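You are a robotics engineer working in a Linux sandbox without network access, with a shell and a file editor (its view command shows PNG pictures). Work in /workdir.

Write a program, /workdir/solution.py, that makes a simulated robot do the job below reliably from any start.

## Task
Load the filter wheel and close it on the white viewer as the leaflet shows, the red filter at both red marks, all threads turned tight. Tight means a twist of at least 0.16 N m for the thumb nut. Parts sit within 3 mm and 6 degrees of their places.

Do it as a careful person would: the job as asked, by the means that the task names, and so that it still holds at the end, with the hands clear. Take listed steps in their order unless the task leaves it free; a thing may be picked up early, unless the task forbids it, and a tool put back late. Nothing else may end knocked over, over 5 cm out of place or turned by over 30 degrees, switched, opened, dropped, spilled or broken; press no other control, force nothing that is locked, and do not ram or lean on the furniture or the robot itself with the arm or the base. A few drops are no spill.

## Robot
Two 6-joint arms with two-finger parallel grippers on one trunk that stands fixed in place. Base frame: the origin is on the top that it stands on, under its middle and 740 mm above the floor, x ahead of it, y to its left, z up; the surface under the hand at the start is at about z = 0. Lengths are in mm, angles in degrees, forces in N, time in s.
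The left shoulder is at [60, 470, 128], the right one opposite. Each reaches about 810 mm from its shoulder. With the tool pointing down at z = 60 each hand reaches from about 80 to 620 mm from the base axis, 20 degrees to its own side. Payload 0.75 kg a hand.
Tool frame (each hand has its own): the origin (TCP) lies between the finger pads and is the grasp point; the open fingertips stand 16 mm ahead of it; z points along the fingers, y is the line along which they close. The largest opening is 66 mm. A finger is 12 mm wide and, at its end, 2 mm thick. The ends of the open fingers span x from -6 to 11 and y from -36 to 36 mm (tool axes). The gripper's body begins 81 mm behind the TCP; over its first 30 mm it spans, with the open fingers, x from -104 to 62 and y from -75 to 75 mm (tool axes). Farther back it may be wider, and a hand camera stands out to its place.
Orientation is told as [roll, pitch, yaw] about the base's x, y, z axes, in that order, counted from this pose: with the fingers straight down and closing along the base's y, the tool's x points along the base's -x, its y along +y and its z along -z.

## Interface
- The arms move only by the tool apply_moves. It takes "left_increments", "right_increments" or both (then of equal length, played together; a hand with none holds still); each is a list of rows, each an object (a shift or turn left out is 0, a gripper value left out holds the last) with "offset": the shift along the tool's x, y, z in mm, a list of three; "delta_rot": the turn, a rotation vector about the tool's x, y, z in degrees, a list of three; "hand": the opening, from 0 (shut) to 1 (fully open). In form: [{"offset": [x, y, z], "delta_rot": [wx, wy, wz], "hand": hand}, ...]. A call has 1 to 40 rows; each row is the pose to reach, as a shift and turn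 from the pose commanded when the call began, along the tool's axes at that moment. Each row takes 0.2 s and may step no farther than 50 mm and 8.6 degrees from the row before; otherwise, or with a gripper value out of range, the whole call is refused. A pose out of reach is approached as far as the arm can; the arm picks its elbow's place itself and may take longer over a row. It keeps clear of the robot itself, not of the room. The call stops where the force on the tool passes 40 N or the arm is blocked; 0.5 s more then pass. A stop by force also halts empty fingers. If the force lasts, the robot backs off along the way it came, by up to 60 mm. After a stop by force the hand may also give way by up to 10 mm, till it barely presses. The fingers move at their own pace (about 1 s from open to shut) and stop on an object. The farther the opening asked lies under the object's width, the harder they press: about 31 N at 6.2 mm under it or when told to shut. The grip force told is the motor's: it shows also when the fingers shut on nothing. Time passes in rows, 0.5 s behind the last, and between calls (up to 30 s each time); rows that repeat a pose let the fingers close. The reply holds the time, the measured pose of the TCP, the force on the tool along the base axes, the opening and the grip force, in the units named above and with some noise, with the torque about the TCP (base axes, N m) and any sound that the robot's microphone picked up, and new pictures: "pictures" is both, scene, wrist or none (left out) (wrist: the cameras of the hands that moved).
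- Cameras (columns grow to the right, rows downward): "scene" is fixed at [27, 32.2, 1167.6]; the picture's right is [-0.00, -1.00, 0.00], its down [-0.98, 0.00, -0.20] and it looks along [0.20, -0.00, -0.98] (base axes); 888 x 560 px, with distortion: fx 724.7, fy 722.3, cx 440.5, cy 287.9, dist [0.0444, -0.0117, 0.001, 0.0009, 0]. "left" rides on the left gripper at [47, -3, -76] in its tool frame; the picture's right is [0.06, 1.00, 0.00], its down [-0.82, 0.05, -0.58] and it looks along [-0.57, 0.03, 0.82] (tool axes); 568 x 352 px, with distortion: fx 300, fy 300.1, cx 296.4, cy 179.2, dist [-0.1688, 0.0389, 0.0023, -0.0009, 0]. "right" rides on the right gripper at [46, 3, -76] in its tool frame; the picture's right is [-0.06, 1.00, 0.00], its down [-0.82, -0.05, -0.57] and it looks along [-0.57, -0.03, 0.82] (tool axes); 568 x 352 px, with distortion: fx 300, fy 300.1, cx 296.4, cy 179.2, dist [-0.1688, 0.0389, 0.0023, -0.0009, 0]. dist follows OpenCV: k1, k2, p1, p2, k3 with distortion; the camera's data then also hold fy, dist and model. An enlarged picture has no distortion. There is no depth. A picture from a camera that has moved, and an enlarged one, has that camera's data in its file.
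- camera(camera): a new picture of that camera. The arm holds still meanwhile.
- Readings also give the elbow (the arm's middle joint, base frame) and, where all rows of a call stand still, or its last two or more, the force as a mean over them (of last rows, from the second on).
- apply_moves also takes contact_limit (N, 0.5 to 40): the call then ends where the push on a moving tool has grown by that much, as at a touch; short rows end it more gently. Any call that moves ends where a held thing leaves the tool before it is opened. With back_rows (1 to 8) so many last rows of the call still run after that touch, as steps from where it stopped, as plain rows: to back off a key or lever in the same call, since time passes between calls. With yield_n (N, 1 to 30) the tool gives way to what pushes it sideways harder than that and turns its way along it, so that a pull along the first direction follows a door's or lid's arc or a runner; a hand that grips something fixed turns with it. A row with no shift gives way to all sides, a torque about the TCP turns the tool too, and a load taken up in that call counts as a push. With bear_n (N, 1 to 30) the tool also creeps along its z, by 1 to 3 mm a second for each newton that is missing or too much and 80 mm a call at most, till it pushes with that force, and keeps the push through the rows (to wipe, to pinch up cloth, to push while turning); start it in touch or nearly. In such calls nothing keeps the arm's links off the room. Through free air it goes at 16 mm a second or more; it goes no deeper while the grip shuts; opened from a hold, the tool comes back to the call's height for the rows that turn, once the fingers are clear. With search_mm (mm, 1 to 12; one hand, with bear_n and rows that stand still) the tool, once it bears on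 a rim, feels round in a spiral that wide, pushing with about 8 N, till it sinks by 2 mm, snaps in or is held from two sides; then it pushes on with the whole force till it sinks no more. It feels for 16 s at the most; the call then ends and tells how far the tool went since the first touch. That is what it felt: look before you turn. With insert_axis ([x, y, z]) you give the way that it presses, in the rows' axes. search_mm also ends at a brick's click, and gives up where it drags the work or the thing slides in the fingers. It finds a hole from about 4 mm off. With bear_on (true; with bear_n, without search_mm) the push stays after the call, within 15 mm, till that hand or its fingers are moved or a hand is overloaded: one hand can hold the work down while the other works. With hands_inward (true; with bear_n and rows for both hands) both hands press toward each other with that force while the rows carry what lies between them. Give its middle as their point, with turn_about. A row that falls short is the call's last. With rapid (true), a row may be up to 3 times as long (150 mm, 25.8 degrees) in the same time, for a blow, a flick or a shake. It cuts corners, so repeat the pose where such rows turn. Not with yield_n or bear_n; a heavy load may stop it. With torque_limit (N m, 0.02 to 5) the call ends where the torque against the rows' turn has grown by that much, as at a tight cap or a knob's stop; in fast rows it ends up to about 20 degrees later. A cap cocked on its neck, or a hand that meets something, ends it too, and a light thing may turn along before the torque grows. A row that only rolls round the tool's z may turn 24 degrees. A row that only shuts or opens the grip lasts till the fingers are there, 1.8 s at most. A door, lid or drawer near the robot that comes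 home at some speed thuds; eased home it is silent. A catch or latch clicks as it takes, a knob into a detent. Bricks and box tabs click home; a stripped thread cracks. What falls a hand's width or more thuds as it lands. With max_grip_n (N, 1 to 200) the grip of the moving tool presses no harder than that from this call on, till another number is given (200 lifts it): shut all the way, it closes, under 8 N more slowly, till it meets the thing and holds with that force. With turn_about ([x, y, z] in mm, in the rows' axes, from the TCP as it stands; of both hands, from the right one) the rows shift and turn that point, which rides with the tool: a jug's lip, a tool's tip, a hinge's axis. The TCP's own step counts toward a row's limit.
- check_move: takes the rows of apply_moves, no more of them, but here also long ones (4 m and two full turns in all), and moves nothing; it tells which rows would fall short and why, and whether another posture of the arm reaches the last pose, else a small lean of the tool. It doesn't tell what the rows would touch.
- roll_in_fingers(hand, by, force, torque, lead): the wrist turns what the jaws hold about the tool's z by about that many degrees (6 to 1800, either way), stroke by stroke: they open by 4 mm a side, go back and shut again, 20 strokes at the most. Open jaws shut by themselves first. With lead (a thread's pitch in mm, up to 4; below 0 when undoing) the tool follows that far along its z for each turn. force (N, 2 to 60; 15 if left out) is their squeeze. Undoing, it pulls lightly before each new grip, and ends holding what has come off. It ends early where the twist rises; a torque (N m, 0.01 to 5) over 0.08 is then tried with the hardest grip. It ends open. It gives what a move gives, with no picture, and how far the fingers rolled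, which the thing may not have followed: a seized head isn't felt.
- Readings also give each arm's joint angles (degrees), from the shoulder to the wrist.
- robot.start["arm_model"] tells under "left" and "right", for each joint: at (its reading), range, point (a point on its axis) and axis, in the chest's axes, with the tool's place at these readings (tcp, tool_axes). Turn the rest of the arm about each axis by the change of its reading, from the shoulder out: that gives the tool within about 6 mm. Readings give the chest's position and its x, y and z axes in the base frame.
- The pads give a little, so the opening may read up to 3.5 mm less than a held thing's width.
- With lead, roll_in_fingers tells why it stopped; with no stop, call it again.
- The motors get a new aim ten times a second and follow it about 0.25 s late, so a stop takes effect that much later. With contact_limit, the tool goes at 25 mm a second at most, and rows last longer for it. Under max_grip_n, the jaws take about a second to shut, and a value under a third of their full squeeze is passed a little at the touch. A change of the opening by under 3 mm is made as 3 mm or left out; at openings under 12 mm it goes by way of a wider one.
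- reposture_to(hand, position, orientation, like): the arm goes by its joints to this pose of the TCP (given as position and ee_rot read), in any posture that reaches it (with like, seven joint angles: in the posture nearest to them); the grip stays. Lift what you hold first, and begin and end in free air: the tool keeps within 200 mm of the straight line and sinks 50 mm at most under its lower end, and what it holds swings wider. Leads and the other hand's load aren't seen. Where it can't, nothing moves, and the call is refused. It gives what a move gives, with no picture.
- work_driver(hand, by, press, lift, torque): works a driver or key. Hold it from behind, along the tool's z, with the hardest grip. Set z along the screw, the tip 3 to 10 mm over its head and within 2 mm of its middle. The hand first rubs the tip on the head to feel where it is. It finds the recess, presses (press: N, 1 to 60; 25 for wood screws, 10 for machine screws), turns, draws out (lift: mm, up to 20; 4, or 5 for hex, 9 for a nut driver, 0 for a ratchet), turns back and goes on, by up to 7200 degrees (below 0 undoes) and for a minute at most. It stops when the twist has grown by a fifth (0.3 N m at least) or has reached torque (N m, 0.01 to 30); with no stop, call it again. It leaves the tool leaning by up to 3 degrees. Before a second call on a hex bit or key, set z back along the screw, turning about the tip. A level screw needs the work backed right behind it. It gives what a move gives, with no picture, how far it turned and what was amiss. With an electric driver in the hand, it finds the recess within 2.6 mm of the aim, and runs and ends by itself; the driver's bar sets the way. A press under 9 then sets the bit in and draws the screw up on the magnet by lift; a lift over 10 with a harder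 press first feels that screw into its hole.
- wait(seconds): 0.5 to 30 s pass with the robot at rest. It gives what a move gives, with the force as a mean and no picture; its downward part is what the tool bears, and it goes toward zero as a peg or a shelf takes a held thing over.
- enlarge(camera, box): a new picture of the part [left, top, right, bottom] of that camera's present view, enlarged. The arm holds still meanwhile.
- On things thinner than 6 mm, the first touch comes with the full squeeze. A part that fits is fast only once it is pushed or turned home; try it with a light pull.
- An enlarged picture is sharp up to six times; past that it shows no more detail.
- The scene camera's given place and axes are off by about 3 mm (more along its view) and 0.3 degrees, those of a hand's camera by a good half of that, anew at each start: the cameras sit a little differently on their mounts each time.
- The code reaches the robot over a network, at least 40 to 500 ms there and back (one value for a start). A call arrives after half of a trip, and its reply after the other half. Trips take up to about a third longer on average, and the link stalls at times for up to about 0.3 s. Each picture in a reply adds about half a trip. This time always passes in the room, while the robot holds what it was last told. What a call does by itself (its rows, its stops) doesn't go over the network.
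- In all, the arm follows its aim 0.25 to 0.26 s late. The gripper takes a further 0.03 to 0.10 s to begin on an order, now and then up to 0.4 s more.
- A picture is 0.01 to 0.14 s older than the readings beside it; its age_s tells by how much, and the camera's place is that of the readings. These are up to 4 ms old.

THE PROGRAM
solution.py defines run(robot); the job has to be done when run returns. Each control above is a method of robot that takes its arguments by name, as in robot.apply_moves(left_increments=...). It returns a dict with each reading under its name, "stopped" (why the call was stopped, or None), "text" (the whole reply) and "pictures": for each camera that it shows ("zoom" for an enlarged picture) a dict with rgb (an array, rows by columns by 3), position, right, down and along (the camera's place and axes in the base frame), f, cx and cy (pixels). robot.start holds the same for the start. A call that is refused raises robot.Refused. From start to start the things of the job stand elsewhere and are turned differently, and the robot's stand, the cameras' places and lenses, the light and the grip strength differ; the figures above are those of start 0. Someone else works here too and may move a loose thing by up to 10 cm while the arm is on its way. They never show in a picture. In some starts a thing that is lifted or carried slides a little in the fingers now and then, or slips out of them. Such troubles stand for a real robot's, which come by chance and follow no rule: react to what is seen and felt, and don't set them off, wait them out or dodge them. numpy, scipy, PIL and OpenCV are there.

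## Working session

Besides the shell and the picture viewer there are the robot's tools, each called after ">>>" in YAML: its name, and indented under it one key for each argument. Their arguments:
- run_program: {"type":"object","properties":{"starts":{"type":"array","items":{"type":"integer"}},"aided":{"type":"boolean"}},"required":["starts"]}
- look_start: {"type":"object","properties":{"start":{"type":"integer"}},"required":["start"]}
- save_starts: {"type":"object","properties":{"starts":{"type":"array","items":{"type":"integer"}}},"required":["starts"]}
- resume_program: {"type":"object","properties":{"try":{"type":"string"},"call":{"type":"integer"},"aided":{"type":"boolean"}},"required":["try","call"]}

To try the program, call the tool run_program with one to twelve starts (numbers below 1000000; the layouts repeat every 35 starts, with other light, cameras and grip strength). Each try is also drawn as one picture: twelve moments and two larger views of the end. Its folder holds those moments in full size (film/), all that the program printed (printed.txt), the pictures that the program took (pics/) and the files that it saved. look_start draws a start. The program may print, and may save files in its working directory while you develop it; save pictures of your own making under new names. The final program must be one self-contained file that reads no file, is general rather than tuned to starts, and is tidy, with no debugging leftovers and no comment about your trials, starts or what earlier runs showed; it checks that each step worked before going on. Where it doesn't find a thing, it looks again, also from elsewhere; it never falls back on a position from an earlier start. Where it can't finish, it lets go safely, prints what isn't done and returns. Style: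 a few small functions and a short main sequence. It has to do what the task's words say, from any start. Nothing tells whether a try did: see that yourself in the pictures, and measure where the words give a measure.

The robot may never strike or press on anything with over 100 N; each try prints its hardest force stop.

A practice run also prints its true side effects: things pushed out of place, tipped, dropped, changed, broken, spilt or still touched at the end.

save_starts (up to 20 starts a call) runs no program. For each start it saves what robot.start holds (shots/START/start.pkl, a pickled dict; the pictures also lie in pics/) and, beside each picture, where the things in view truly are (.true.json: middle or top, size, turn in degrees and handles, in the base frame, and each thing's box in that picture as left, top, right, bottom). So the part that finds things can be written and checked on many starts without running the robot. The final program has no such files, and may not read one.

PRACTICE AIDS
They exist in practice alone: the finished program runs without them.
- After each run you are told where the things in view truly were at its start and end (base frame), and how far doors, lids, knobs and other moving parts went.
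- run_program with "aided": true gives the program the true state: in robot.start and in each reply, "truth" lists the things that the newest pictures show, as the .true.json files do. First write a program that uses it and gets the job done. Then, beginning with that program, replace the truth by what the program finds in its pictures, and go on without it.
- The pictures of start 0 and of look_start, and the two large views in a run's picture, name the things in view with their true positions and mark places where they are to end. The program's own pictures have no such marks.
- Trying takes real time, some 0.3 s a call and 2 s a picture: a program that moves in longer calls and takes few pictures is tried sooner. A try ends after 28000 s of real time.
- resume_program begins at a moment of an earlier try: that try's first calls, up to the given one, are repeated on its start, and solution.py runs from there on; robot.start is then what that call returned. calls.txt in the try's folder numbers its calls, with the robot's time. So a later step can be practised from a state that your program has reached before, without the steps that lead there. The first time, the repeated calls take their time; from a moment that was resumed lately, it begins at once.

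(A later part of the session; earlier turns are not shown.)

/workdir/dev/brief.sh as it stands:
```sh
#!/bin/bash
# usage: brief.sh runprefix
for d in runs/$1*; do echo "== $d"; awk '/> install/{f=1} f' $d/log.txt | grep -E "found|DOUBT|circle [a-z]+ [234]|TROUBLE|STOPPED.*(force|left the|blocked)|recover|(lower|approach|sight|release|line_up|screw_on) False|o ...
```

>>> run_program:
  starts: [46,47,48,50,51,52,53,54,55,56]

```text
start 46: the program ran to its end; ended at 545 s after 347 calls; force stops 0; side effects: none; picture: runs/021_start46/film.png
truly, at the start (base frame, mm): filter viewer middle [307.0, -29.0, 44.0], turned -103.0 degrees; filter wheel middle [386.0, 197.0, 15.0], turned 166.0 degrees; red filter middle [231.0, -461.0, 8.0], turned 61.0 degrees; yellow filter middle [156.0, 204.0, 8.0], turned -85.0 degrees; blue filter middle [180.0, 371.0, 8.0], turned -114.0 degrees; orange filter middle [323.0, -476.0, 8.0], turned 4.0 degrees; green filter middle [316.0, -179.0, 8.0], turned 127.0 degrees; purple filter middle [70.0, -212.0, 8.0], turned -30.0 degrees; wheel cover middle [394.0, -320.0, 8.0], turned -175.0 degrees; thumb nut middle [464.0, -178.0, 9.0], turned 144.0 degrees; leaflet middle [614.0, -50.0, 133.0], turned -90.0 degrees
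truly, at the end (base frame, mm): filter viewer middle [307.0, -29.0, 44.0], turned -103.0 degrees; filter wheel middle [307.0, -29.0, 57.0], turned -103.0 degrees; red filter middle [257.0, -17.0, 53.0], turned 92.0 degrees; yellow filter middle [272.0, -67.0, 53.0], turned -62.0 degrees; blue filter middle [322.0, -78.0, 53.0], turned 4.0 degrees; orange filter middle [358.0, -41.0, 53.0], turned -39.0 degrees; green filter middle [343.0, 9.0, 53.0], turned 117.0 degrees; purple filter middle [292.0, 21.0, 53.0], turned -105.0 degrees; wheel cover middle [307.0, -29.0, 68.0], turned -163.0 degrees; thumb nut middle [307.0, -29.0, 86.0], turned 123.0 degrees

start 47: the program ran to its end; ended at 1027 s after 779 calls; force stops 0; side effects: none; picture: runs/021_start47/film.png
truly, at the start (base frame, mm): filter viewer middle [375.0, 38.0, 44.0], turned -84.0 degrees; filter wheel middle [239.0, 294.0, 15.0], turned -55.0 degrees; red filter middle [179.0, -388.0, 8.0], turned 28.0 degrees; yellow filter middle [216.0, 462.0, 8.0], turned 60.0 degrees; blue filter middle [328.0, 448.0, 8.0], turned -104.0 degrees; orange filter middle [428.0, -412.0, 8.0], turned 28.0 degrees; green filter middle [140.0, 28.0, 8.0], turned -145.0 degrees; purple filter middle [208.0, -84.0, 8.0], turned 46.0 degrees; wheel cover middle [391.0, -204.0, 8.0], turned 175.0 degrees; thumb nut middle [417.0, 305.0, 9.0], turned -133.0 degrees; leaflet middle [614.0, 51.0, 133.0], turned -90.0 degrees
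truly, at the end (base frame, mm): filter viewer middle [375.0, 38.0, 44.0], turned -84.0 degrees; filter wheel middle [375.0, 38.0, 57.0], turned -84.0 degrees; red filter middle [324.0, 33.0, 53.0], turned -175.0 degrees; yellow filter middle [354.0, -9.0, 53.0], turned -26.0 degrees; blue filter middle [405.0, -4.0, 53.0], turned -152.0 degrees; orange filter middle [427.0, 43.0, 53.0], turned 178.0 degrees; green filter middle [397.0, 85.0, 53.0], turned -41.0 degrees; purple filter middle [345.0, 80.0, 53.0], turned 126.0 degrees; wheel cover middle [375.0, 38.0, 68.0], turned -145.0 degrees; thumb nut middle [375.0, 38.0, 86.0], turned 177.0 degrees

start 48: the program ran to its end; ended at 386 s after 296 calls; force stops 0; side effects: none; picture: runs/021_start48/film.png
truly, at the start (base frame, mm): filter viewer middle [343.0, 29.0, 44.0], turned 10.0 degrees; filter wheel middle [248.0, 236.0, 15.0], turned 81.0 degrees; red filter middle [193.0, -385.0, 8.0], turned -118.0 degrees; yellow filter middle [420.0, 327.0, 8.0], turned -99.0 degrees; blue filter middle [393.0, 499.0, 8.0], turned -69.0 degrees; orange filter middle [462.0, -330.0, 8.0], turned -105.0 degrees; green filter middle [102.0, 42.0, 8.0], turned 120.0 degrees; purple filter middle [140.0, -166.0, 8.0], turned 45.0 degrees; wheel cover middle [325.0, -201.0, 8.0], turned -87.0 degrees; thumb nut middle [183.0, 74.0, 9.0], turned 126.0 degrees; leaflet middle [614.0, 50.0, 133.0], turned -90.0 degrees
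truly, at the end (base frame, mm): filter viewer middle [343.0, 29.0, 44.0], turned 10.0 degrees; filter wheel middle [343.0, 29.0, 57.0], turned 12.0 degrees; red filter middle [354.0, -22.0, 53.0], turned -82.0 degrees; yellow filter middle [393.0, 13.0, 53.0], turned -139.0 degrees; blue filter middle [382.0, 64.0, 53.0], turned -163.0 degrees; orange filter middle [462.0, -330.0, 8.0], turned -105.0 degrees; green filter middle [54.0, 106.0, 20.0], turned 112.0 degrees; purple filter middle [305.0, -6.0, 53.0], turned -28.0 degrees; wheel cover middle [325.0, -201.0, 8.0], turned -87.0 degrees; thumb nut middle [183.0, 74.0, 9.0], turned 126.0 degrees; large lens cell middle [390.0, -860.0, 10.0], turned -90.0 degrees; aperture ring middle [270.0, -880.0, 9.0], turned -90.0 degrees
truly, parts that move: light switch rocker turns from -7 (shut) to 7 (open) degrees: 7 at the start, 7 to 7 on the way, 7 at the end
Not finished: not found: green

start 50: the program ran to its end; ended at 260 s after 173 calls; force stops 0; side effects: none; picture: runs/021_start50/film.png
truly, at the start (base frame, mm): filter viewer middle [355.0, 3.0, 44.0], turned -117.0 degrees; filter wheel middle [337.0, 274.0, 15.0], turned 168.0 degrees; red filter middle [226.0, -423.0, 8.0], turned 44.0 degrees; yellow filter middle [200.0, 488.0, 8.0], turned -75.0 degrees; blue filter middle [528.0, 498.0, 8.0], turned -104.0 degrees; orange filter middle [236.0, -357.0, 8.0], turned -82.0 degrees; green filter middle [169.0, -173.0, 8.0], turned 140.0 degrees; purple filter middle [172.0, -260.0, 8.0], turned -176.0 degrees; wheel cover middle [377.0, -280.0, 8.0], turned -176.0 degrees; thumb nut middle [95.0, 211.0, 9.0], turned -136.0 degrees; leaflet middle [614.0, 0.0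, 133.0], turned -90.0 degrees
truly, at the end (base frame, mm): filter viewer middle [355.0, 3.0, 44.0], turned -117.0 degrees; filter wheel middle [355.0, 3.0, 57.0], turned -117.0 degrees; red filter middle [226.0, -423.0, 8.0], turned 44.0 degrees; yellow filter middle [200.0, 488.0, 8.0], turned -75.0 degrees; blue filter middle [358.0, -49.0, 53.0], turned -159.0 degrees; orange filter middle [236.0, -357.0, 8.0], turned -82.0 degrees; green filter middle [169.0, -173.0, 8.0], turned 140.0 degrees; purple filter middle [172.0, -260.0, 8.0], turned -176.0 degrees; wheel cover middle [377.0, -280.0, 8.0], turned -176.0 degrees; thumb nut middle [95.0, 211.0, 9.0], turned -136.0 degrees
Not finished: not found: yellow

start 51: the program ran to its end; ended at 659 s after 388 calls; force stops 0; side effects: none; picture: runs/021_start51/film.png
truly, at the start (base frame, mm): filter viewer middle [328.0, 82.0, 44.0], turned -85.0 degrees; filter wheel middle [225.0, 301.0, 15.0], turned -76.0 degrees; red filter middle [307.0, -364.0, 8.0], turned -80.0 degrees; yellow filter middle [209.0, 468.0, 8.0], turned -114.0 degrees; blue filter middle [496.0, 427.0, 8.0], turned 62.0 degrees; orange filter middle [493.0, -362.0, 8.0], turned 65.0 degrees; green filter middle [205.0, -86.0, 8.0], turned -114.0 degrees; purple filter middle [215.0, -307.0, 8.0], turned 145.0 degrees; wheel cover middle [364.0, -139.0, 8.0], turned 88.0 degrees; thumb nut middle [479.0, 307.0, 9.0], turned 154.0 degrees; leaflet middle [615.0, 13.0, 133.0], turned -90.0 degrees
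truly, at the end (base frame, mm): filter viewer middle [328.0, 82.0, 44.0], turned -85.0 degrees; filter wheel middle [328.0, 82.0, 57.0], turned -85.0 degrees; red filter middle [277.0, 77.0, 53.0], turned -67.0 degrees; yellow filter middle [307.0, 35.0, 53.0], turned 121.0 degrees; blue filter middle [358.0, 40.0, 53.0], turned 14.0 degrees; orange filter middle [380.0, 87.0, 53.0], turned 98.0 degrees; green filter middle [350.0, 130.0, 53.0], turned -42.0 degrees; purple filter middle [298.0, 124.0, 53.0], turned 85.0 degrees; wheel cover middle [328.0, 83.0, 68.0], turned 95.0 degrees; thumb nut middle [328.0, 82.0, 86.0], turned 145.0 degrees; aperture ring middle [270.0, -880.0, 9.0], turned -90.0 degrees; large lens cell middle [390.0, -860.0, 10.0], turned -90.0 degrees

start 52: the program ran to its end; ended at 547 s after 368 calls; force stops 1, the hardest at 40 N; side effects: none; picture: runs/021_start52/film.png
truly, at the start (base frame, mm): filter viewer middle [308.0, 49.0, 44.0], turned -109.0 degrees; filter wheel middle [231.0, 300.0, 15.0], turned 103.0 degrees; red filter middle [158.0, -308.0, 8.0], turned -42.0 degrees; yellow filter middle [212.0, 552.0, 8.0], turned 170.0 degrees; blue filter middle [324.0, 463.0, 8.0], turned 20.0 degrees; orange filter middle [402.0, -393.0, 8.0], turned -97.0 degrees; green filter middle [124.0, -164.0, 8.0], turned 56.0 degrees; purple filter middle [225.0, -291.0, 8.0], turned 2.0 degrees; wheel cover middle [388.0, -223.0, 8.0], turned -147.0 degrees; thumb nut middle [419.0, 257.0, 9.0], turned 18.0 degrees; leaflet middle [614.0, 50.0, 133.0], turned -90.0 degrees
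truly, at the end (base frame, mm): filter viewer middle [307.0, 51.0, 44.0], turned -109.0 degrees; filter wheel middle [307.0, 51.0, 57.0], turned -109.0 degrees; red filter middle [258.0, 67.0, 53.0], turned -66.0 degrees; yellow filter middle [268.0, 16.0, 53.0], turned -20.0 degrees; blue filter middle [317.0, 0.0, 53.0], turned -43.0 degrees; orange filter middle [356.0, 34.0, 53.0], turned -7.0 degrees; green filter middle [346.0, 85.0, 53.0], turned -20.0 degrees; purple filter middle [297.0, 102.0, 53.0], turned 29.0 degrees; wheel cover middle [307.0, 51.0, 68.0], turned -109.0 degrees; thumb nut middle [307.0, 51.0, 86.0], turned -10.0 degrees; aperture ring middle [270.0, -880.0, 9.0], turned -90.0 degrees; large lens cell middle [390.0, -860.0, 10.0], turned -90.0 degrees

start 53: the program ran to its end; ended at 823 s after 528 calls; force stops 0; side effects: none; picture: runs/021_start53/film.png
truly, at the start (base frame, mm): filter viewer middle [321.0, 19.0, 44.0], turned 6.0 degrees; filter wheel middle [353.0, 293.0, 15.0], turned -67.0 degrees; red filter middle [222.0, -427.0, 8.0], turned 128.0 degrees; yellow filter middle [200.0, 349.0, 8.0], turned 156.0 degrees; blue filter middle [197.0, 434.0, 8.0], turned -13.0 degrees; green filter middle [155.0, -35.0, 8.0], turned -42.0 degrees; purple filter middle [209.0, -157.0, 8.0], turned 15.0 degrees; wheel cover middle [358.0, -206.0, 8.0], turned 122.0 degrees; thumb nut middle [520.0, 348.0, 9.0], turned 142.0 degrees; leaflet middle [585.0, 11.0, 133.0], turned -92.0 degrees
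truly, at the end (base frame, mm): filter viewer middle [321.0, 19.0, 44.0], turned 6.0 degrees; filter wheel middle [321.0, 19.0, 57.0], turned 6.0 degrees; red filter middle [327.0, -32.0, 53.0], turned -180.0 degrees; yellow filter middle [368.0, -2.0, 53.0], turned -71.0 degrees; blue filter middle [364.0, 49.0, 53.0], turned 136.0 degrees; orange filter middle [316.0, 71.0, 53.0], turned -89.0 degrees; green filter middle [274.0, 40.0, 53.0], turned -77.0 degrees; purple filter middle [279.0, -11.0, 53.0], turned 109.0 degrees; wheel cover middle [322.0, 19.0, 68.0], turned 125.0 degrees; thumb nut middle [321.0, 19.0, 86.0], turned 4.0 degrees

start 54: the program ran to its end; ended at 579 s after 353 calls; force stops 0; side effects: none; picture: runs/021_start54/film.png
truly, at the start (base frame, mm): filter viewer middle [290.0, 50.0, 44.0], turned -90.0 degrees; filter wheel middle [250.0, 258.0, 15.0], turned 89.0 degrees; red filter middle [312.0, -298.0, 8.0], turned 72.0 degrees; yellow filter middle [258.0, 483.0, 8.0], turned -11.0 degrees; blue filter middle [404.0, 485.0, 8.0], turned -10.0 degrees; orange filter middle [451.0, -411.0, 8.0], turned -94.0 degrees; green filter middle [130.0, -104.0, 8.0], turned 31.0 degrees; purple filter middle [236.0, -299.0, 8.0], turned -10.0 degrees; wheel cover middle [287.0, -158.0, 8.0], turned -76.0 degrees; thumb nut middle [370.0, 386.0, 9.0], turned 39.0 degrees; leaflet middle [528.0, 56.0, 133.0], turned -93.0 degrees
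truly, at the end (base frame, mm): filter viewer middle [290.0, 50.0, 44.0], turned -90.0 degrees; filter wheel middle [290.0, 50.0, 57.0], turned -89.0 degrees; red filter middle [238.0, 50.0, 53.0], turned 179.0 degrees; yellow filter middle [264.0, 6.0, 53.0], turned -103.0 degrees; blue filter middle [317.0, 6.0, 53.0], turned -70.0 degrees; orange filter middle [342.0, 51.0, 53.0], turned -63.0 degrees; green filter middle [316.0, 96.0, 53.0], turned -59.0 degrees; purple filter middle [264.0, 95.0, 53.0], turned 39.0 degrees; wheel cover middle [290.0, 51.0, 68.0], turned -90.0 degrees; thumb nut middle [290.0, 50.0, 86.0], turned -160.0 degrees; aperture ring middle [220.0, -880.0, 9.0], turned -90.0 degrees

start 55: the program ran to its end; ended at 684 s after 426 calls; force stops 0; side effects: none; picture: runs/021_start55/film.png
truly, at the start (base frame, mm): filter viewer middle [387.0, 59.0, 44.0], turned -91.0 degrees; filter wheel middle [308.0, 330.0, 15.0], turned -105.0 degrees; red filter middle [173.0, -356.0, 8.0], turned -26.0 degrees; yellow filter middle [316.0, 555.0, 8.0], turned 55.0 degrees; blue filter middle [406.0, 481.0, 8.0], turned 93.0 degrees; orange filter middle [431.0, -418.0, 8.0], turned -166.0 degrees; green filter middle [149.0, -77.0, 8.0], turned 63.0 degrees; purple filter middle [263.0, -139.0, 8.0], turned 87.0 degrees; wheel cover middle [401.0, -209.0, 8.0], turned 167.0 degrees; thumb nut middle [144.0, 62.0, 9.0], turned -110.0 degrees; leaflet middle [614.0, 50.0, 133.0], turned -90.0 degrees
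truly, at the end (base frame, mm): filter viewer middle [387.0, 59.0, 44.0], turned -91.0 degrees; filter wheel middle [387.0, 59.0, 57.0], turned -92.0 degrees; red filter middle [335.0, 61.0, 53.0], turned 106.0 degrees; yellow filter middle [359.0, 15.0, 53.0], turned -89.0 degrees; blue filter middle [411.0, 13.0, 53.0], turned 43.0 degrees; orange filter middle [439.0, 57.0, 53.0], turned -142.0 degrees; green filter middle [414.0, 103.0, 53.0], turned 164.0 degrees; purple filter middle [363.0, 105.0, 53.0], turned 109.0 degrees; wheel cover middle [387.0, 59.0, 68.0], turned -152.0 degrees; thumb nut middle [387.0, 59.0, 86.0], turned -9.0 degrees

start 56: the program ran to its end; ended at 579 s after 408 calls; force stops 0; side effects: none; picture: runs/021_start56/film.png
truly, at the start (base frame, mm): filter viewer middle [337.0, -28.0, 44.0], turned 170.0 degrees; filter wheel middle [314.0, 198.0, 15.0], turned -17.0 degrees; red filter middle [238.0, -502.0, 8.0], turned 63.0 degrees; yellow filter middle [173.0, 210.0, 8.0], turned -6.0 degrees; blue filter middle [286.0, 438.0, 8.0], turned 135.0 degrees; orange filter middle [408.0, -488.0, 8.0], turned 95.0 degrees; green filter middle [122.0, -122.0, 8.0], turned 139.0 degrees; purple filter middle [172.0, -311.0, 8.0], turned 14.0 degrees; wheel cover middle [375.0, -342.0, 8.0], turned -50.0 degrees; thumb nut middle [475.0, 196.0, 9.0], turned 108.0 degrees; leaflet middle [614.0, -50.0, 133.0], turned -90.0 degrees
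truly, at the end (base frame, mm): filter viewer middle [336.0, -28.0, 44.0], turned 170.0 degrees; filter wheel middle [336.0, -28.0, 57.0], turned 170.0 degrees; red filter middle [345.0, 23.0, 53.0], turned 128.0 degrees; yellow filter middle [296.0, 5.0, 53.0], turned 14.0 degrees; blue filter middle [288.0, -46.0, 53.0], turned 27.0 degrees; orange filter middle [327.0, -79.0, 53.0], turned 150.0 degrees; green filter middle [376.0, -61.0, 53.0], turned 170.0 degrees; purple filter middle [385.0, -10.0, 53.0], turned -16.0 degrees; wheel cover middle [336.0, -29.0, 68.0], turned -10.0 degrees; thumb nut middle [336.0, -28.0, 86.0], turned -30.0 degrees
```

```bash
cd /workdir; dev/brief.sh 021 56 22
```

```text
== runs/021_start46
90 c45 circle wheel 2|93 c47 circle wheel 3|139 c83 circle blue 2|280 c193 circle green 2
0.0 1.6 -3.4 -0.0 2.6 2.9 2.1 -0.1 0.1 0.1
== runs/021_start47
79 c51 circle wheel 2|82 c53 circle wheel 3|151 c114 circle yellow 2|154 c116 circle yellow 3|210 c151 circle red 2|213 c153 circle red 3|216 c155 circle red 4|219 c157 < lower False|234 c174 circle red 2|237 c176 circle red 3|240 c178 circle red 4|243 c180 < lower False|254 c192 circle red 2|257 c194 circle red 3|260 c196 circle red 4|264 c198 < lower False|283 c220 circle red 2|286 c222 circle red 3|289 c224 circle red 4|292 c226 < lower False|303 c238 circle red 2|306 c240 circle red 3
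0.1 -1.8 -4.8 -19.7 -21.3 -17.9 -14.4 -0.4 -0.4 -0.5
== runs/021_start48
233 c181 DOUBT left|241 c188 < approach False|243 c190 DOUBT left|243 c190 < sight False|316 c242 > recover green|383 c294 TROUBLE not found: green
-0.1 4.1 0.8 3.4 2.0
== runs/021_start50
167 c113 circle blue 2|256 c171 TROUBLE not found: yellow
0.2 0.1
== runs/021_start51
154 c98 circle blue 2|376 c247 circle orange 2|464 c305 circle cover 2
-0.0 -0.6 1.1 3.2 1.5 4.4 6.6 0.1 0.4 0.3
== runs/021_start52
72 c44 circle wheel 2|113 c81 circle blue 2|116 c83 circle blue 3|367 c269 circle cover 2|370 c271 circle cover 3|392 c285 STOPPED stopped in row 2 (left hand): the force
0.4 -0.2 -1.4 -10.3 -10.6 -9.2 -9.6 -0.2 0.1 0.1
== runs/021_start53
102 c60 circle wheel 2|124 c73 TEXT left hand out of reach, approached as far a|125 c75 TEXT left hand out of reach, approached as far a|126 c76 TEXT left hand out of reach, approached as far a|127 c77 TEXT left hand out of reach, approached as far a|128 c78 TEXT left hand out of reach, approached as far a|129 c79 TEXT left hand out of reach, approached as far a|130 c80 TEXT left hand out of reach, approached as far a|132 c81 < approach False|160 c99 circle blue 2|164 c101 circle blue 3|167 c103 circle blue 4|170 c105 < lower False|188 c122 circle blue 2|191 c124 circle blue 3|195 c126 circle blue 4|198 c128 < lower False|211 c140 circle blue 2|214 c142 circle blue 3|218 c144 circle blue 4|221 c146 < lower False|233 c157 circle blue 2
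0.2 -32.9 -31.6 -31.9 -34.0 -36.6 -36.9 -0.0 -1.1 -1.1
== runs/021_start54
272 c188 DOUBT right|274 c189 < approach False|277 c192 v72 found orange [ 403.1 -395.3 -0. ] -7|374 c259 circle cover 2
-0.0 -2.9 2.2 4.6 6.3 5.9 10.2 0.4 0.6 0.4
== runs/021_start55
206 c128 TEXT right hand out of reach, approached as far|208 c131 TEXT right hand out of reach, approached as far|209 c132 TEXT right hand out of reach, approached as far|210 c133 TEXT right hand out of reach, approached as far|211 c134 TEXT right hand out of reach, approached as far|212 c135 TEXT right hand out of reach, approached as far|214 c136 < approach False|444 c306 circle cover 2|447 c308 circle cover 3|451 c310 circle cover 4|454 c312 < lower False|473 c332 > waystation nut
0.1 1.1 1.2 4.1 3.1 6.5 6.7 -0.2 -0.8 -0.6
== runs/021_start56
83 c54 circle wheel 2|85 c56 circle wheel 3|245 c195 DOUBT right|248 c196 < approach False|255 c198 v73 found green [ 195.1 -116.4 -0. ] 4|358 c290 > waystation nut
-0.5 0.2 -0.1 -0.6 -0.2 -0.8 -1.7 -0.1 0.2 0.3
```

```bash
cd /workdir && awk '/> install green/{f=1} f' runs/021_start48/log.txt | sed -E 's/ +/ /g; s/\| (lea|red|yel|blu|pur|nut|cov|ora)[^|]*//g' | cut -c1-190 | head -32; echo; grep -B8 -A3 "STOPPED.*force" runs/021_start52/log.txt | sed -E 's/ +/ /g' | cut -c1-170
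```

```text
217 c176 > install green wheel
217 c176 > seated green wheel
217 c176 < seated False
217 c176 > sight left green
223 c177 mv r [-84.93, -33.57, 9.27, -3.33, 45.58, 14.93] miss [-0.12, 0.18, -0.33, 0.07, 0.02, -0.51] F [4.9, -2.6, 1.7]
231 c178 mv l [-86.5, 30.54, -0.34, -24.85, -35.53, 106.18] miss [0.51, 0.21, -0.32, -0.12, 0.26, 0.31] F [-2.1, 4.4, -0.8]
231 c179 v74 gre 0.71/0/w0.72/b3 [-0.7 0.7 0.2 0. -0. 0.3] | gre 0.76/0/w0.76/b5 [-0.7 0.9 -0.1 0. -0.1 -3.3]
231 c179 < sight True
231 c179 > approach left green
233 c180 mv l [-11.29, 5.06, 9.79, -3.75, -17.92, -2.75] miss [-0.17, -0.1, 0.15, 0.05, -0.08, 0.22] F [0.9, -1.2, 2.7]
233 c181 v75 gre 0.00/0/w0.00/b4 [ 0. 0. 0. -0. 0. 0.] | gre 0.04/3/w0.03/b11 [-1.5 6.9 0.1 -0. -0. 0.1]
233 c181 DOUBT left
233 c181 v75 gre 0.98/21/w0.58/b37 [-34.5 42.1 3.9 2.9 2.1 -4.1] | gre 1.00/20/w0.58/b38 [-34.4 41.8 3.8 1.8 2. -3.8]
234 c182 mv l [-4.08, -3.86, 6.51, 1.86, 1.38, 3.12] miss [0.11, 0.28, -0.06, -0.19, -0.13, -0.07] F [1.8, -5.1, -3.2]
234 c182 settle 1 [ 1. 0.7 1.3 -0. -0.1 -0.4]
236 c183 mv l [-0.11, 2.0, 1.17, -0.88, -2.83, 2.07] miss [0.19, -0.62, -0.22, -0.04, 0.7, -0.13] F [2.1, 2.0, 12.2]
236 c184 mv l [-0.2, 0.74, 0.0, 0.19, -0.4, 0.0] miss [0.27, -0.75, 0.03, -0.27, 0.24, -0.24] F [3.1, 2.5, 20.0]
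237 c185 mv l [-0.32, 0.7, 0.0, 0.39, -0.33, 0.0] miss [0.97, -0.53, -0.08, -0.14, -0.34, 0.11] F [7.5, 2.3, 21.5]
238 c186 mv l [-0.94, 0.59, 0.0, 0.1, 0.48, 0.0] miss [0.92, 0.19, 0.02, 0.13, -0.59, 0.56] F [1.7, 1.3, 2.4]
239 c187 mv l [-0.59, 0.0, 0.0, -1.01, 0.83, 0.37] miss [-0.95, 0.13, -0.06, 0.3, 0.3, -0.39] F [0.4, 2.2, 1.6]
239 c187 settle 5 [-5.2 -2.7 3.7 1.2 -0.5 0.6]
241 c188 mv l [-0.0, -9.42, -8.34, 4.0, 15.68, -9.45] miss [-0.0, -0.16, 0.17, -0.31, -0.37, 0.27] F [0.1, 0.0, -4.9]
241 c188 < approach False
241 c188 > sight left green
243 c189 mv l [12.26, 14.45, -20.89, 1.57, 20.4, 24.88] miss [0.29, -0.1, 0.18, -0.02, -0.29, -0.31] F [-4.1, 7.4, -1.4]
243 c190 v76 gre 0.21/7/w0.21/b4 [ 0.2 7.9 3.5 0.9 0.9 -2. ] | gre 0.29/26/w0.29/b6 [-13.9 16.2 7.9 0.9 2.6 -1. ] 
243 c190 DOUBT left
243 c190 v76 gre 0.32/26/w0.32/b18 [-51.3 51.8 16.4 4.2 3.8 -4.8] | gre 0.31/23/w0.30/b20 [-35.1 44. 28.2 2.1 2.8 -3.3]
243 c190 < sight False
252 c191 mv l [88.38, -38.29, 11.65, 26.46, 18.6, -123.4] miss [-0.71, 0.85, -1.3, -0.0, 0.65, -0.01] F [4.7, 1.5, 3.5]
252 c191 mv r [0.21, 0.15, -0.03, -0.09, 0.09, 0.46] miss [0.01, 1.03, -0.75, 0.04, 0.11, -0.26] F [-2.2, 0.7, -0.5]
252 c192 v77 whe 0.87/1/w0.49/b5 | vie 0.48/0/w0.28/b0

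389 c282 v103 nut 0.94/1/w0.77/b3 [-0.1 0.5 0.5 0. 0. -0.1]
389 c282 settle 0 [-1.7 1.4 -0.2 -0.2 -0.4 -0.1]
390 c283 mv l [-0.15, 2.44, 1.76, -0.21, -3.87, 0.0] miss [0.02, 0.26, -0.1, -0.26, 0.04, 0.4] F [-0.5, -0.1, 2.7]
390 c283 settle 1 [ 0.1 -0.6 1.4 0.1 0.2 0.2]
390 c284 v104 nut 0.95/0/w0.75/b3 [ 0.1 -0. 0.1 -0. -0. -0. ]
390 c284 < approach True
390 c284 > pick_up left nut
390 c284 > clasp left nut
392 c285 STOPPED stopped in row 2 (left hand): the force on the tool passed its limit at 40 N (the readings are from after the stop); the commanded pose is now the measur
392 c285 TEXT stops so far: 1, the hardest at 40 N
392 c285 TEXT stopped in row 2 (left hand): the force on the tool passed its limit at 40 N (the readings are from after the stop); the commanded pose is now the measured 
392 c285 width 27.9 q [-30.8 33. 90.2 -0.1 56.8 -11.1]
```

```bash
cd /workdir; ls; wc -l src/*.py; cat build.sh; cat src/a_geom.py src/b_shapes.py src/c_belief.py src/d_arm.py
```

```text
__pycache__
build.sh
dev
pics
runs
shots
solution.py
src
start0
tmp
wip
   64 src/a_geom.py
  109 src/b_shapes.py
   88 src/c_belief.py
  123 src/d_arm.py
  165 src/e_view.py
  132 src/f_world.py
  127 src/g_plan.py
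  141 src/h_job.py
  385 src/i_steps.py
   91 src/z_debug.py
 1425 total
#!/bin/bash
cd /workdir
if [ "$1" = final ]; then cat src/[a-y]_*.py > solution.py; else cat src/[a-z]_*.py > solution.py; fi
python3 -m py_compile solution.py && wc -l solution.py
"""Load the filter wheel on the white viewer and close it, as the leaflet shows.

Models of the parts are fitted to the edges in the pictures. A Kalman filter
keeps the parts' poses together with the errors of the arms and cameras, and
the arms are steered by it. Lengths are in mm, angles in degrees.
"""
from dataclasses import dataclass, replace
from typing import Callable

import cv2
import numpy as np
from numpy.linalg import inv, norm
from scipy.ndimage import gaussian_filter1d
from scipy.spatial.transform import Rotation


class Trouble(Exception):
    """A step did not work."""


# ------------------------------------------------------------- rigid motions

def motion(d):
    """4 x 4 poses from shifts and rotation vectors, given as (..., 6)."""
    d = np.array(d, float)
    T = np.zeros(d.shape[:-1] + (4, 4))
    turns = Rotation.from_rotvec(d[..., 3:].reshape(-1, 3), degrees=True)
    T[..., :3, :3] = turns.as_matrix().reshape(d.shape[:-1] + (3, 3))
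    T[..., :3, 3] = d[..., :3]
    T[..., 3, 3] = 1
    return T


def pose(x=0, y=0, z=0, rx=0, ry=0, rz=0):
    return motion(np.stack(np.broadcast_arrays(x, y, z, rx, ry, rz), -1))


def twist(T):
    """The inverse of motion()."""
    turns = Rotation.from_matrix(T[..., :3, :3].reshape(-1, 3, 3)).as_rotvec(degrees=True)
    return np.concatenate([T[..., :3, 3], turns.reshape(T.shape[:-2] + (3,))], -1)


def rotate(T, X):
    return X @ np.swapaxes(T[..., :3, :3], -1, -2)


def apply(T, X):
    return rotate(T, X) + T[..., None, :3, 3]


def radial(X):
    return np.hypot(X[..., 0], X[..., 1])


def heading(T):
    return np.degrees(np.arctan2(T[..., 1, 0], T[..., 0, 0]))


def wrap(angle, period=360):
    return (angle + period / 2) % period - period / 2


DOWN = pose(ry=180)


# ----------------------------------------------------------------- the parts
# An edge sample is: point, tangent, contrast (1: brighter outside, -1: darker
# outside, 0: either) and the side from which it shows (NEAR, FAR or 0: any).

NEAR, FAR = 1, -1
SIX = pose(rz=np.arange(6) * 60)[:, :2, 0]
HUES = dict(red=0, orange=25, yellow=51, green=130, blue=222, purple=277)


def circle(r, z, sign, side=0, at=(0, 0), spacing=1.5):
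    a = np.linspace(0, 2 * np.pi, int(2 * np.pi * r / spacing), endpoint=False)
    c, s = np.cos(a), np.sin(a)
    return np.stack(np.broadcast_arrays(at[0] + r * c, at[1] + r * s, z, -s, c, 0, sign, side), 1)


def polygon(corners, z, sign, side=0, spacing=1.5):
    P = np.c_[corners, np.broadcast_to(z, len(corners))]
    return np.array([[*a + (b - a) * t, *(b - a) / norm(b - a), sign, side]
                     for a, b in zip(P, np.roll(P, -1, 0)) for t in np.arange(.12, .9, spacing / norm(b - a))])


def square(half, z, sign, side):
    return polygon(half * np.array([[1, 1], [-1, 1], [-1, -1], [1, -1]]), z, sign, side)


def hexagon(across, z, sign, side=0):
    return polygon(SIX * across / 3 ** .5, z, sign, side)


def holes(r, z, sign, side=0):
    return np.vstack([circle(r, z, sign, side, 52 * c) for c in SIX])


def sixfold(X):
    """Distance from the nearest hole's axis, and across the hub's flats from its middle."""
    a, r = wrap(np.arctan2(X[..., 1], X[..., 0]), np.pi / 3), radial(X)
    return np.hypot(r * np.cos(a) - 52, r * np.sin(a)), r * np.cos(abs(a) - np.pi / 6)


def viewer_solid(X):
    box = abs(X[..., :2]).max(-1) < np.minimum(87.5, 125 - X[..., 2])
    post = radial(X) < np.select([X[..., 2] < 42, X[..., 2] < 75], [16, 6], 3)
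    return box & (X[..., 2] < 40) | post


def wheel_solid(X):
    (hole, hub), z = sixfold(X), X[..., 2]
    return (z < 9) & (radial(X) < 78) & (hole > np.where(z < 3, 17, 20.3)) | (hub < np.minimum(14, 42.5 - z))


def cover_solid(X):
    hole, hub = sixfold(X)
    return (radial(X) < np.where(X[..., 2] < 3, 78, 21.5)) & (hole > 17) & (hub > 14.4)


def filter_solid(X):
    return (radial(X) < 19.6) & ((radial(X) > 17.8) | (X[..., 2] < 5))


def nut_solid(X):
    return radial(X) < np.where(X[..., 2] < 3, 19, np.minimum(14.8, 31 - X[..., 2]))


def leaflet_solid(X):
    return (abs(X[..., 1]) < 210) & (X[..., 0] > .585 * X[..., 2] + 2)


@dataclass
class Shape:
    key: np.ndarray      # edges that are found without knowing how the part is turned
    more: np.ndarray     # its other edges
    solid: Callable
    blocks: tuple        # what a hand keeps clear of: half side, radius round it, top
    radius: float
    period: float = 0    # turn after which it looks the same; 0 if the turn needn't be sought
    faint: float = .1    # least contrast of an edge
    pivot: float = 0     # x of the key's middle
    hue: float = None
    dark: bool = False

    @property
    def top(self):
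        return self.blocks[-1][2]


VIEWER = Shape(
    np.vstack([circle(19, 40.9, 1, at=(52, 0)), circle(16.6, 40.9, -1, at=(52, 0))]),
    np.vstack([square(87.4, 38.6, -1, FAR), square(88, 1.5, 0, NEAR), circle(16, 42.6, 0, FAR),
               circle(16, 40.5, 1, NEAR), polygon([[79.2, 0], [86.2, -5.2], [86.2, 5.2]], 40.9, 1)]),
    viewer_solid, ((88, 0, 41), (0, 6, 88)), 124, period=360, faint=.03, pivot=52)
WHEEL = Shape(
    np.vstack([circle(78, 9, 1, FAR), circle(78, 0, 1, NEAR)]),
    np.vstack([holes(17, 0, -1, FAR), holes(17, 3, -1, NEAR), hexagon(25, 30, -1, FAR), circle(6.2, 30, 1)]),
    wheel_solid, ((0, 78, 9), (0, 16.2, 30)), 78, period=60, faint=.05, dark=True)
COVER = Shape(
    np.vstack([circle(78, 3, 0, FAR), circle(78, 0, 0, NEAR), circle(22, 3, 1, NEAR)]),
    np.vstack([holes(17, 0, 0, FAR), holes(17, 3, 0, NEAR), hexagon(28.7, 16, 0), circle(21.5, 15.6, 0, FAR)]),
    cover_solid, ((0, 78, 3), (0, 22, 16)), 78, period=60, faint=.015)
NUT = Shape(
    np.vstack([circle(19, 0, 1, NEAR), circle(14.3, 17, 1, FAR)]),
    np.vstack([circle(19, 3, 1, FAR), circle(4.3, 18, 1)]),
    nut_solid, ((0, 19, 3), (0, 15, 18)), 19, faint=.08, dark=True)
LEAFLET = Shape(
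    polygon([[3, 211], [3, -211], [155, -211], [155, 211]], [5, 5, 265, 265], -1, spacing=10),
    np.empty((0, 8)), leaflet_solid, ((0, -999, 265),), 300, faint=.03)
FILTERS = {colour: Shape(np.vstack([circle(20, 14.5, 0, FAR), circle(20, .5, 0, NEAR)]), circle(17.5, 15, 0, NEAR),
                         filter_solid, ((0, 20, 15),), 20, faint=.06, hue=hue) for colour, hue in HUES.items()}


# ------------------------------------------------------------ what is known

class Belief:
    """Kalman filter whose state is made of blocks of six errors each."""

    def __init__(self):
        self.x, self.P = np.zeros(0), np.zeros((0, 0))

    def block(self, sigma):
        self.x, self.P = np.pad(self.x, (0, 6)), np.pad(self.P, (0, 6))
        block = slice(len(self.x) - 6, len(self.x))
        self.fade(block, 0, sigma)
        return block

    def fade(self, block, keep, sigma):
        """Keep a share of a block's errors and add fresh uncertainty."""
        self.x[block] *= keep
        self.P[block] *= keep
        self.P[:, block] *= keep
        self.P[block, block] += np.diag(np.square(sigma))

    def predict(self, frame):
        """The pose that frame(state) gives, its Jacobian and its covariance."""
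        T = frame(self.x + np.eye(len(self.x) + 1, len(self.x), -1) * 1e-3)
        J = twist(inv(T[0]) @ T[1:]).T * 1e3
        return T[0], J, J @ self.P @ J.T + 1e-6 * np.eye(6)

    def update(self, frame, fitted, weight):
        """Take in a pose that was fitted to edges with the given information matrix."""
        T, J, C = self.predict(frame)
        loose = C + FIT_NOISE
        goal = T @ motion(C @ inv(loose) @ twist(inv(T) @ fitted))
        for _ in range(3):
            self.x = self.x + self.P @ J.T @ inv(C) @ twist(inv(frame(self.x)) @ goal)
        P = self.P - self.P @ J.T @ weight @ inv(np.eye(6) + loose @ weight) @ J @ self.P
        self.P = (P + P.T) / 2


FIT_NOISE = np.diag(np.square([.15, .15, .25, .25, .25, .15]))
ANYWHERE = (40, 40, .3, .1, .1, 10)      # of a thing on the table
ASKEW = (2, 2, 3, 4, 4, 5)               # of a thing in or on its seat


class Thing:
    """A part: on the table, in a hand or on another part."""

    def __init__(self, belief, name, shape):
        self.belief, self.name, self.shape = belief, name, shape
        self.edges = np.vstack([shape.key, shape.more])
        self.errors = belief.block(ANYWHERE)
        self.parent, self.place, self.lost = None, np.eye(4), True
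        self.seats = []      # parents and places on them where it may be found, too

    def put(self, parent, place, sigma):
        self.parent, self.place, self.lost = parent, place, False
        self.belief.fade(self.errors, 0, sigma)

    def loosen(self, sigma):
        self.belief.fade(self.errors, 1, sigma)

    def lose(self):
        self.parent, self.place, self.lost = None, pose(rz=heading(self.frame())), True

    def local(self, x=None):
        return self.place @ motion((self.belief.x if x is None else x)[..., self.errors])

    def frame(self, x=None):
        return self.parent.frame(x) @ self.local(x) if self.parent else self.local(x)

    def held(self):
        return isinstance(self.parent, Arm)

    def root(self):
        """The lowest part of the stack that this one is in."""
        return self.parent.root() if isinstance(self.parent, Thing) else self

    def jolt(self):
        """Allow for a shift that may have come about unnoticed."""
        if self.held():
            self.loosen((2, 2, 3, 7, 7, 3))
        elif self.parent and self.shape.hue is not None:
            self.loosen((1, 1, 3, 7, 7, 0))
            self.parent.loosen((0, 0, 0, 0, 0, 5))
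        else:
            self.root().loosen((4, 4, 0, 0, 0, 3))
            self.loosen((0, 0, 0, 0, 0, 5))


# ------------------------------------------------------------------ the arms

MOUNTS = dict(left=motion([46.56, -2.64, -76.56, -28.09, -26.47, 83.64]),
              right=motion([46.36, 2.73, -76.72, -26.87, -28.53, 90.23]))
LOWEST = dict(left=[-74, -85, 20, -150, -95, -168], right=[-60, -85, 20, -150, -95, -168])
HIGHEST = dict(left=[60, 76, 158, 150, 120, 168], right=[74, 76, 158, 150, 120, 168])
SHOULDER, ELBOW = 1, 2
FRICTION = np.array([.1, .6, .42, .1, .2, .12])     # how far a joint trails its command
LEAST_STEP = np.array([.04, .3, .9, .1, .1, .3])
SAG = np.array([0, -.75, -.6, 0, 0, 0])
OFFSETS = np.full(6, 1.5)                           # of the joints' readings
FLEX = np.array([.01, .7, .7, .5, .5, .01])         # of the joints under their load
DRIFT = np.array([.8, .8, .8, .2, .2, .2])          # what the joints' errors don't explain


class Arm:
    def __init__(self, belief, start, side):
        self.belief, self.side = belief, side
        model = start["arm_model"][side]
        points = np.array(model["point"] + [model["tcp"]])
        self.base = points[1] + start["chest position"]
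        self.links = norm(points[3::2] - points[1:-1:2], axis=1)
        self.offsets, self.flex = belief.block(OFFSETS), belief.block(FLEX)
        self.drift = belief.block(DRIFT)
        self.mount = belief.block([1.2, 1.2, 1.2, .2, .2, .2])
        self.slack, self.opening, self.q = np.zeros(6), 66, None
        self.balked = []     # joint readings that it failed to reach
        self.read(start)

    def read(self, reply):
        T = pose(*reply[self.side + "_position"])
        T[:3, :3] = Rotation.from_euler("xyz", reply[self.side + "_ee_rot"], degrees=True).as_matrix()
        q = self.joints(T @ DOWN)
        if self.q is not None:
            keep = np.exp(-norm((q - self.q) / [150, 100, 100, 150, 150, 400]))
            self.belief.fade(self.drift, keep, DRIFT * np.sqrt(1 - keep ** 2))
        self.q, self.width = q, reply[self.side + "_gripper_width"]

    def forward(self, q):
        a, b, c, d, e, f = np.moveaxis(q, -1, 0)
        upper, fore, hand = self.links
        return (pose(*self.base, rz=a) @ pose(ry=b) @ pose(z=upper, ry=c) @ pose(z=fore, rz=d)
                @ pose(ry=e) @ pose(z=hand, rz=f))

    def joints(self, T):
        """Inverse of forward(); where T is out of reach the elbow comes out straight."""
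        upper, fore, hand = self.links
        wrist = T[..., :3, 3] - hand * T[..., :3, 2] - self.base
        c = np.arccos(np.clip(((wrist ** 2).sum(-1) - upper ** 2 - fore ** 2) / (2 * upper * fore), -1, 1))
        b = np.arctan2(radial(wrist), wrist[..., 2]) - np.arctan2(fore * np.sin(c), upper + fore * np.cos(c))
        a, b, c = np.degrees([np.arctan2(wrist[..., 1], wrist[..., 0]), b, c])
        R = pose(ry=-b - c) @ pose(rz=-a) @ T
        d, e, f = np.degrees([np.arctan2(R[..., 1, 2], R[..., 0, 2]), np.arccos(R[..., 2, 2].clip(-1, 1)),
                              np.arctan2(R[..., 2, 1], -R[..., 2, 0])])
        return np.stack([a, b, c, d, e, f], -1)

    @staticmethod
    def load(q):
        """Gravity's torque on each joint, as a share of about its largest."""
        _, b, c, d, e, _ = np.moveaxis(np.radians(q), -1, 0)
        fore = np.sin(b + c)
        pitch = fore * np.cos(e) * np.cos(d) + np.cos(b + c) * np.sin(e)
        return np.stack([0 * b, .6 * (np.sin(b) + fore), fore, -fore * np.sin(e) * np.sin(d), pitch, 0 * b], -1)

    def frame(self, x=None, q=None):
        """Where the tool truly is at the joint readings q."""
        x, q = self.belief.x if x is None else x, self.q if q is None else q
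        return self.forward(q + x[..., self.offsets] + x[..., self.flex] * self.load(q)) @ motion(x[..., self.drift])

    def camera(self, x):
        return self.frame(x) @ MOUNTS[self.side] @ motion(x[..., self.mount])

    def aim(self, tool):
        """The joint readings at which the tool truly is at this pose."""
        q = self.joints(tool)
        for _ in range(3):
            q = self.joints(tool @ inv(self.frame(q=q)) @ self.forward(q))
        return q

    def nudge(self, goal, point):
        """Like aim() for a point that rides on the tool, but joints that would hardly move stay still.

        Friction spoils small moves of the big joints, so the wrist makes up for them.
        """
        q, free = self.aim(goal @ inv(point)), np.ones(6, bool)
        for joint in (ELBOW, SHOULDER, 0, 5, 3, 4):
            if abs(q - self.q)[joint] < LEAST_STEP[joint]:
                free[joint] = False
                q = self.nearest(goal, point, free)
        return q

    def nearest(self, goal, point, free):
        """The joint readings that bring the point nearest to its goal when only the free joints move."""
        q, weights = self.q, [1, 1, .5, .4, .4, .4]
        for _ in range(3):
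            T = self.frame(q=q + np.eye(7, 6, -1) * .01) @ point
            effect = (twist(inv(T[0]) @ T[1:]) * weights).T * 100
            q = q + np.linalg.pinv(effect * free) @ (twist(inv(T[0]) @ goal) * weights) * free
        return q

    def rows(self, path, pace):
        """Joint readings and commands, row by row, that lead through the joint readings in path."""
        q, slack, steps = self.q, self.slack, []
        for goal in path:
            slack = np.where(abs(goal - q) > .01, np.sign(goal - q) * FRICTION, slack.clip(-FRICTION, FRICTION))
            T = self.forward(q + np.outer(np.linspace(0, 1, 21), goal - q))
            d = twist(inv(T[:-1]) @ T[1:]) * 20
            count = int(max(norm(d[:, :3], axis=1).max() / 48, norm(d[:, 3:], axis=1).max() / 8.2) / pace + 1.5)
            ramp = np.minimum(np.minimum(np.arange(1, count + 1), np.arange(count, 0, -1)), 2.5).cumsum()
            steps += [(q + (goal - q) * share, slack) for share in ramp / ramp[-1]]
            q = goal
        return steps

    def command(self, q, slack):
        return self.forward(q + slack + SAG * self.load(q))

    def fingers(self, width):
        """Corners of the two fingers in the tool frame."""
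        one = np.array([[x * (6 + .25 * s) + 1, width / 2 + y * (2 + .42 * s), 16 - s]
                        for s in (0, 70) for x in (-1, 1) for y in (0, 1)])
        return one, one * [1, -1, 1]
```

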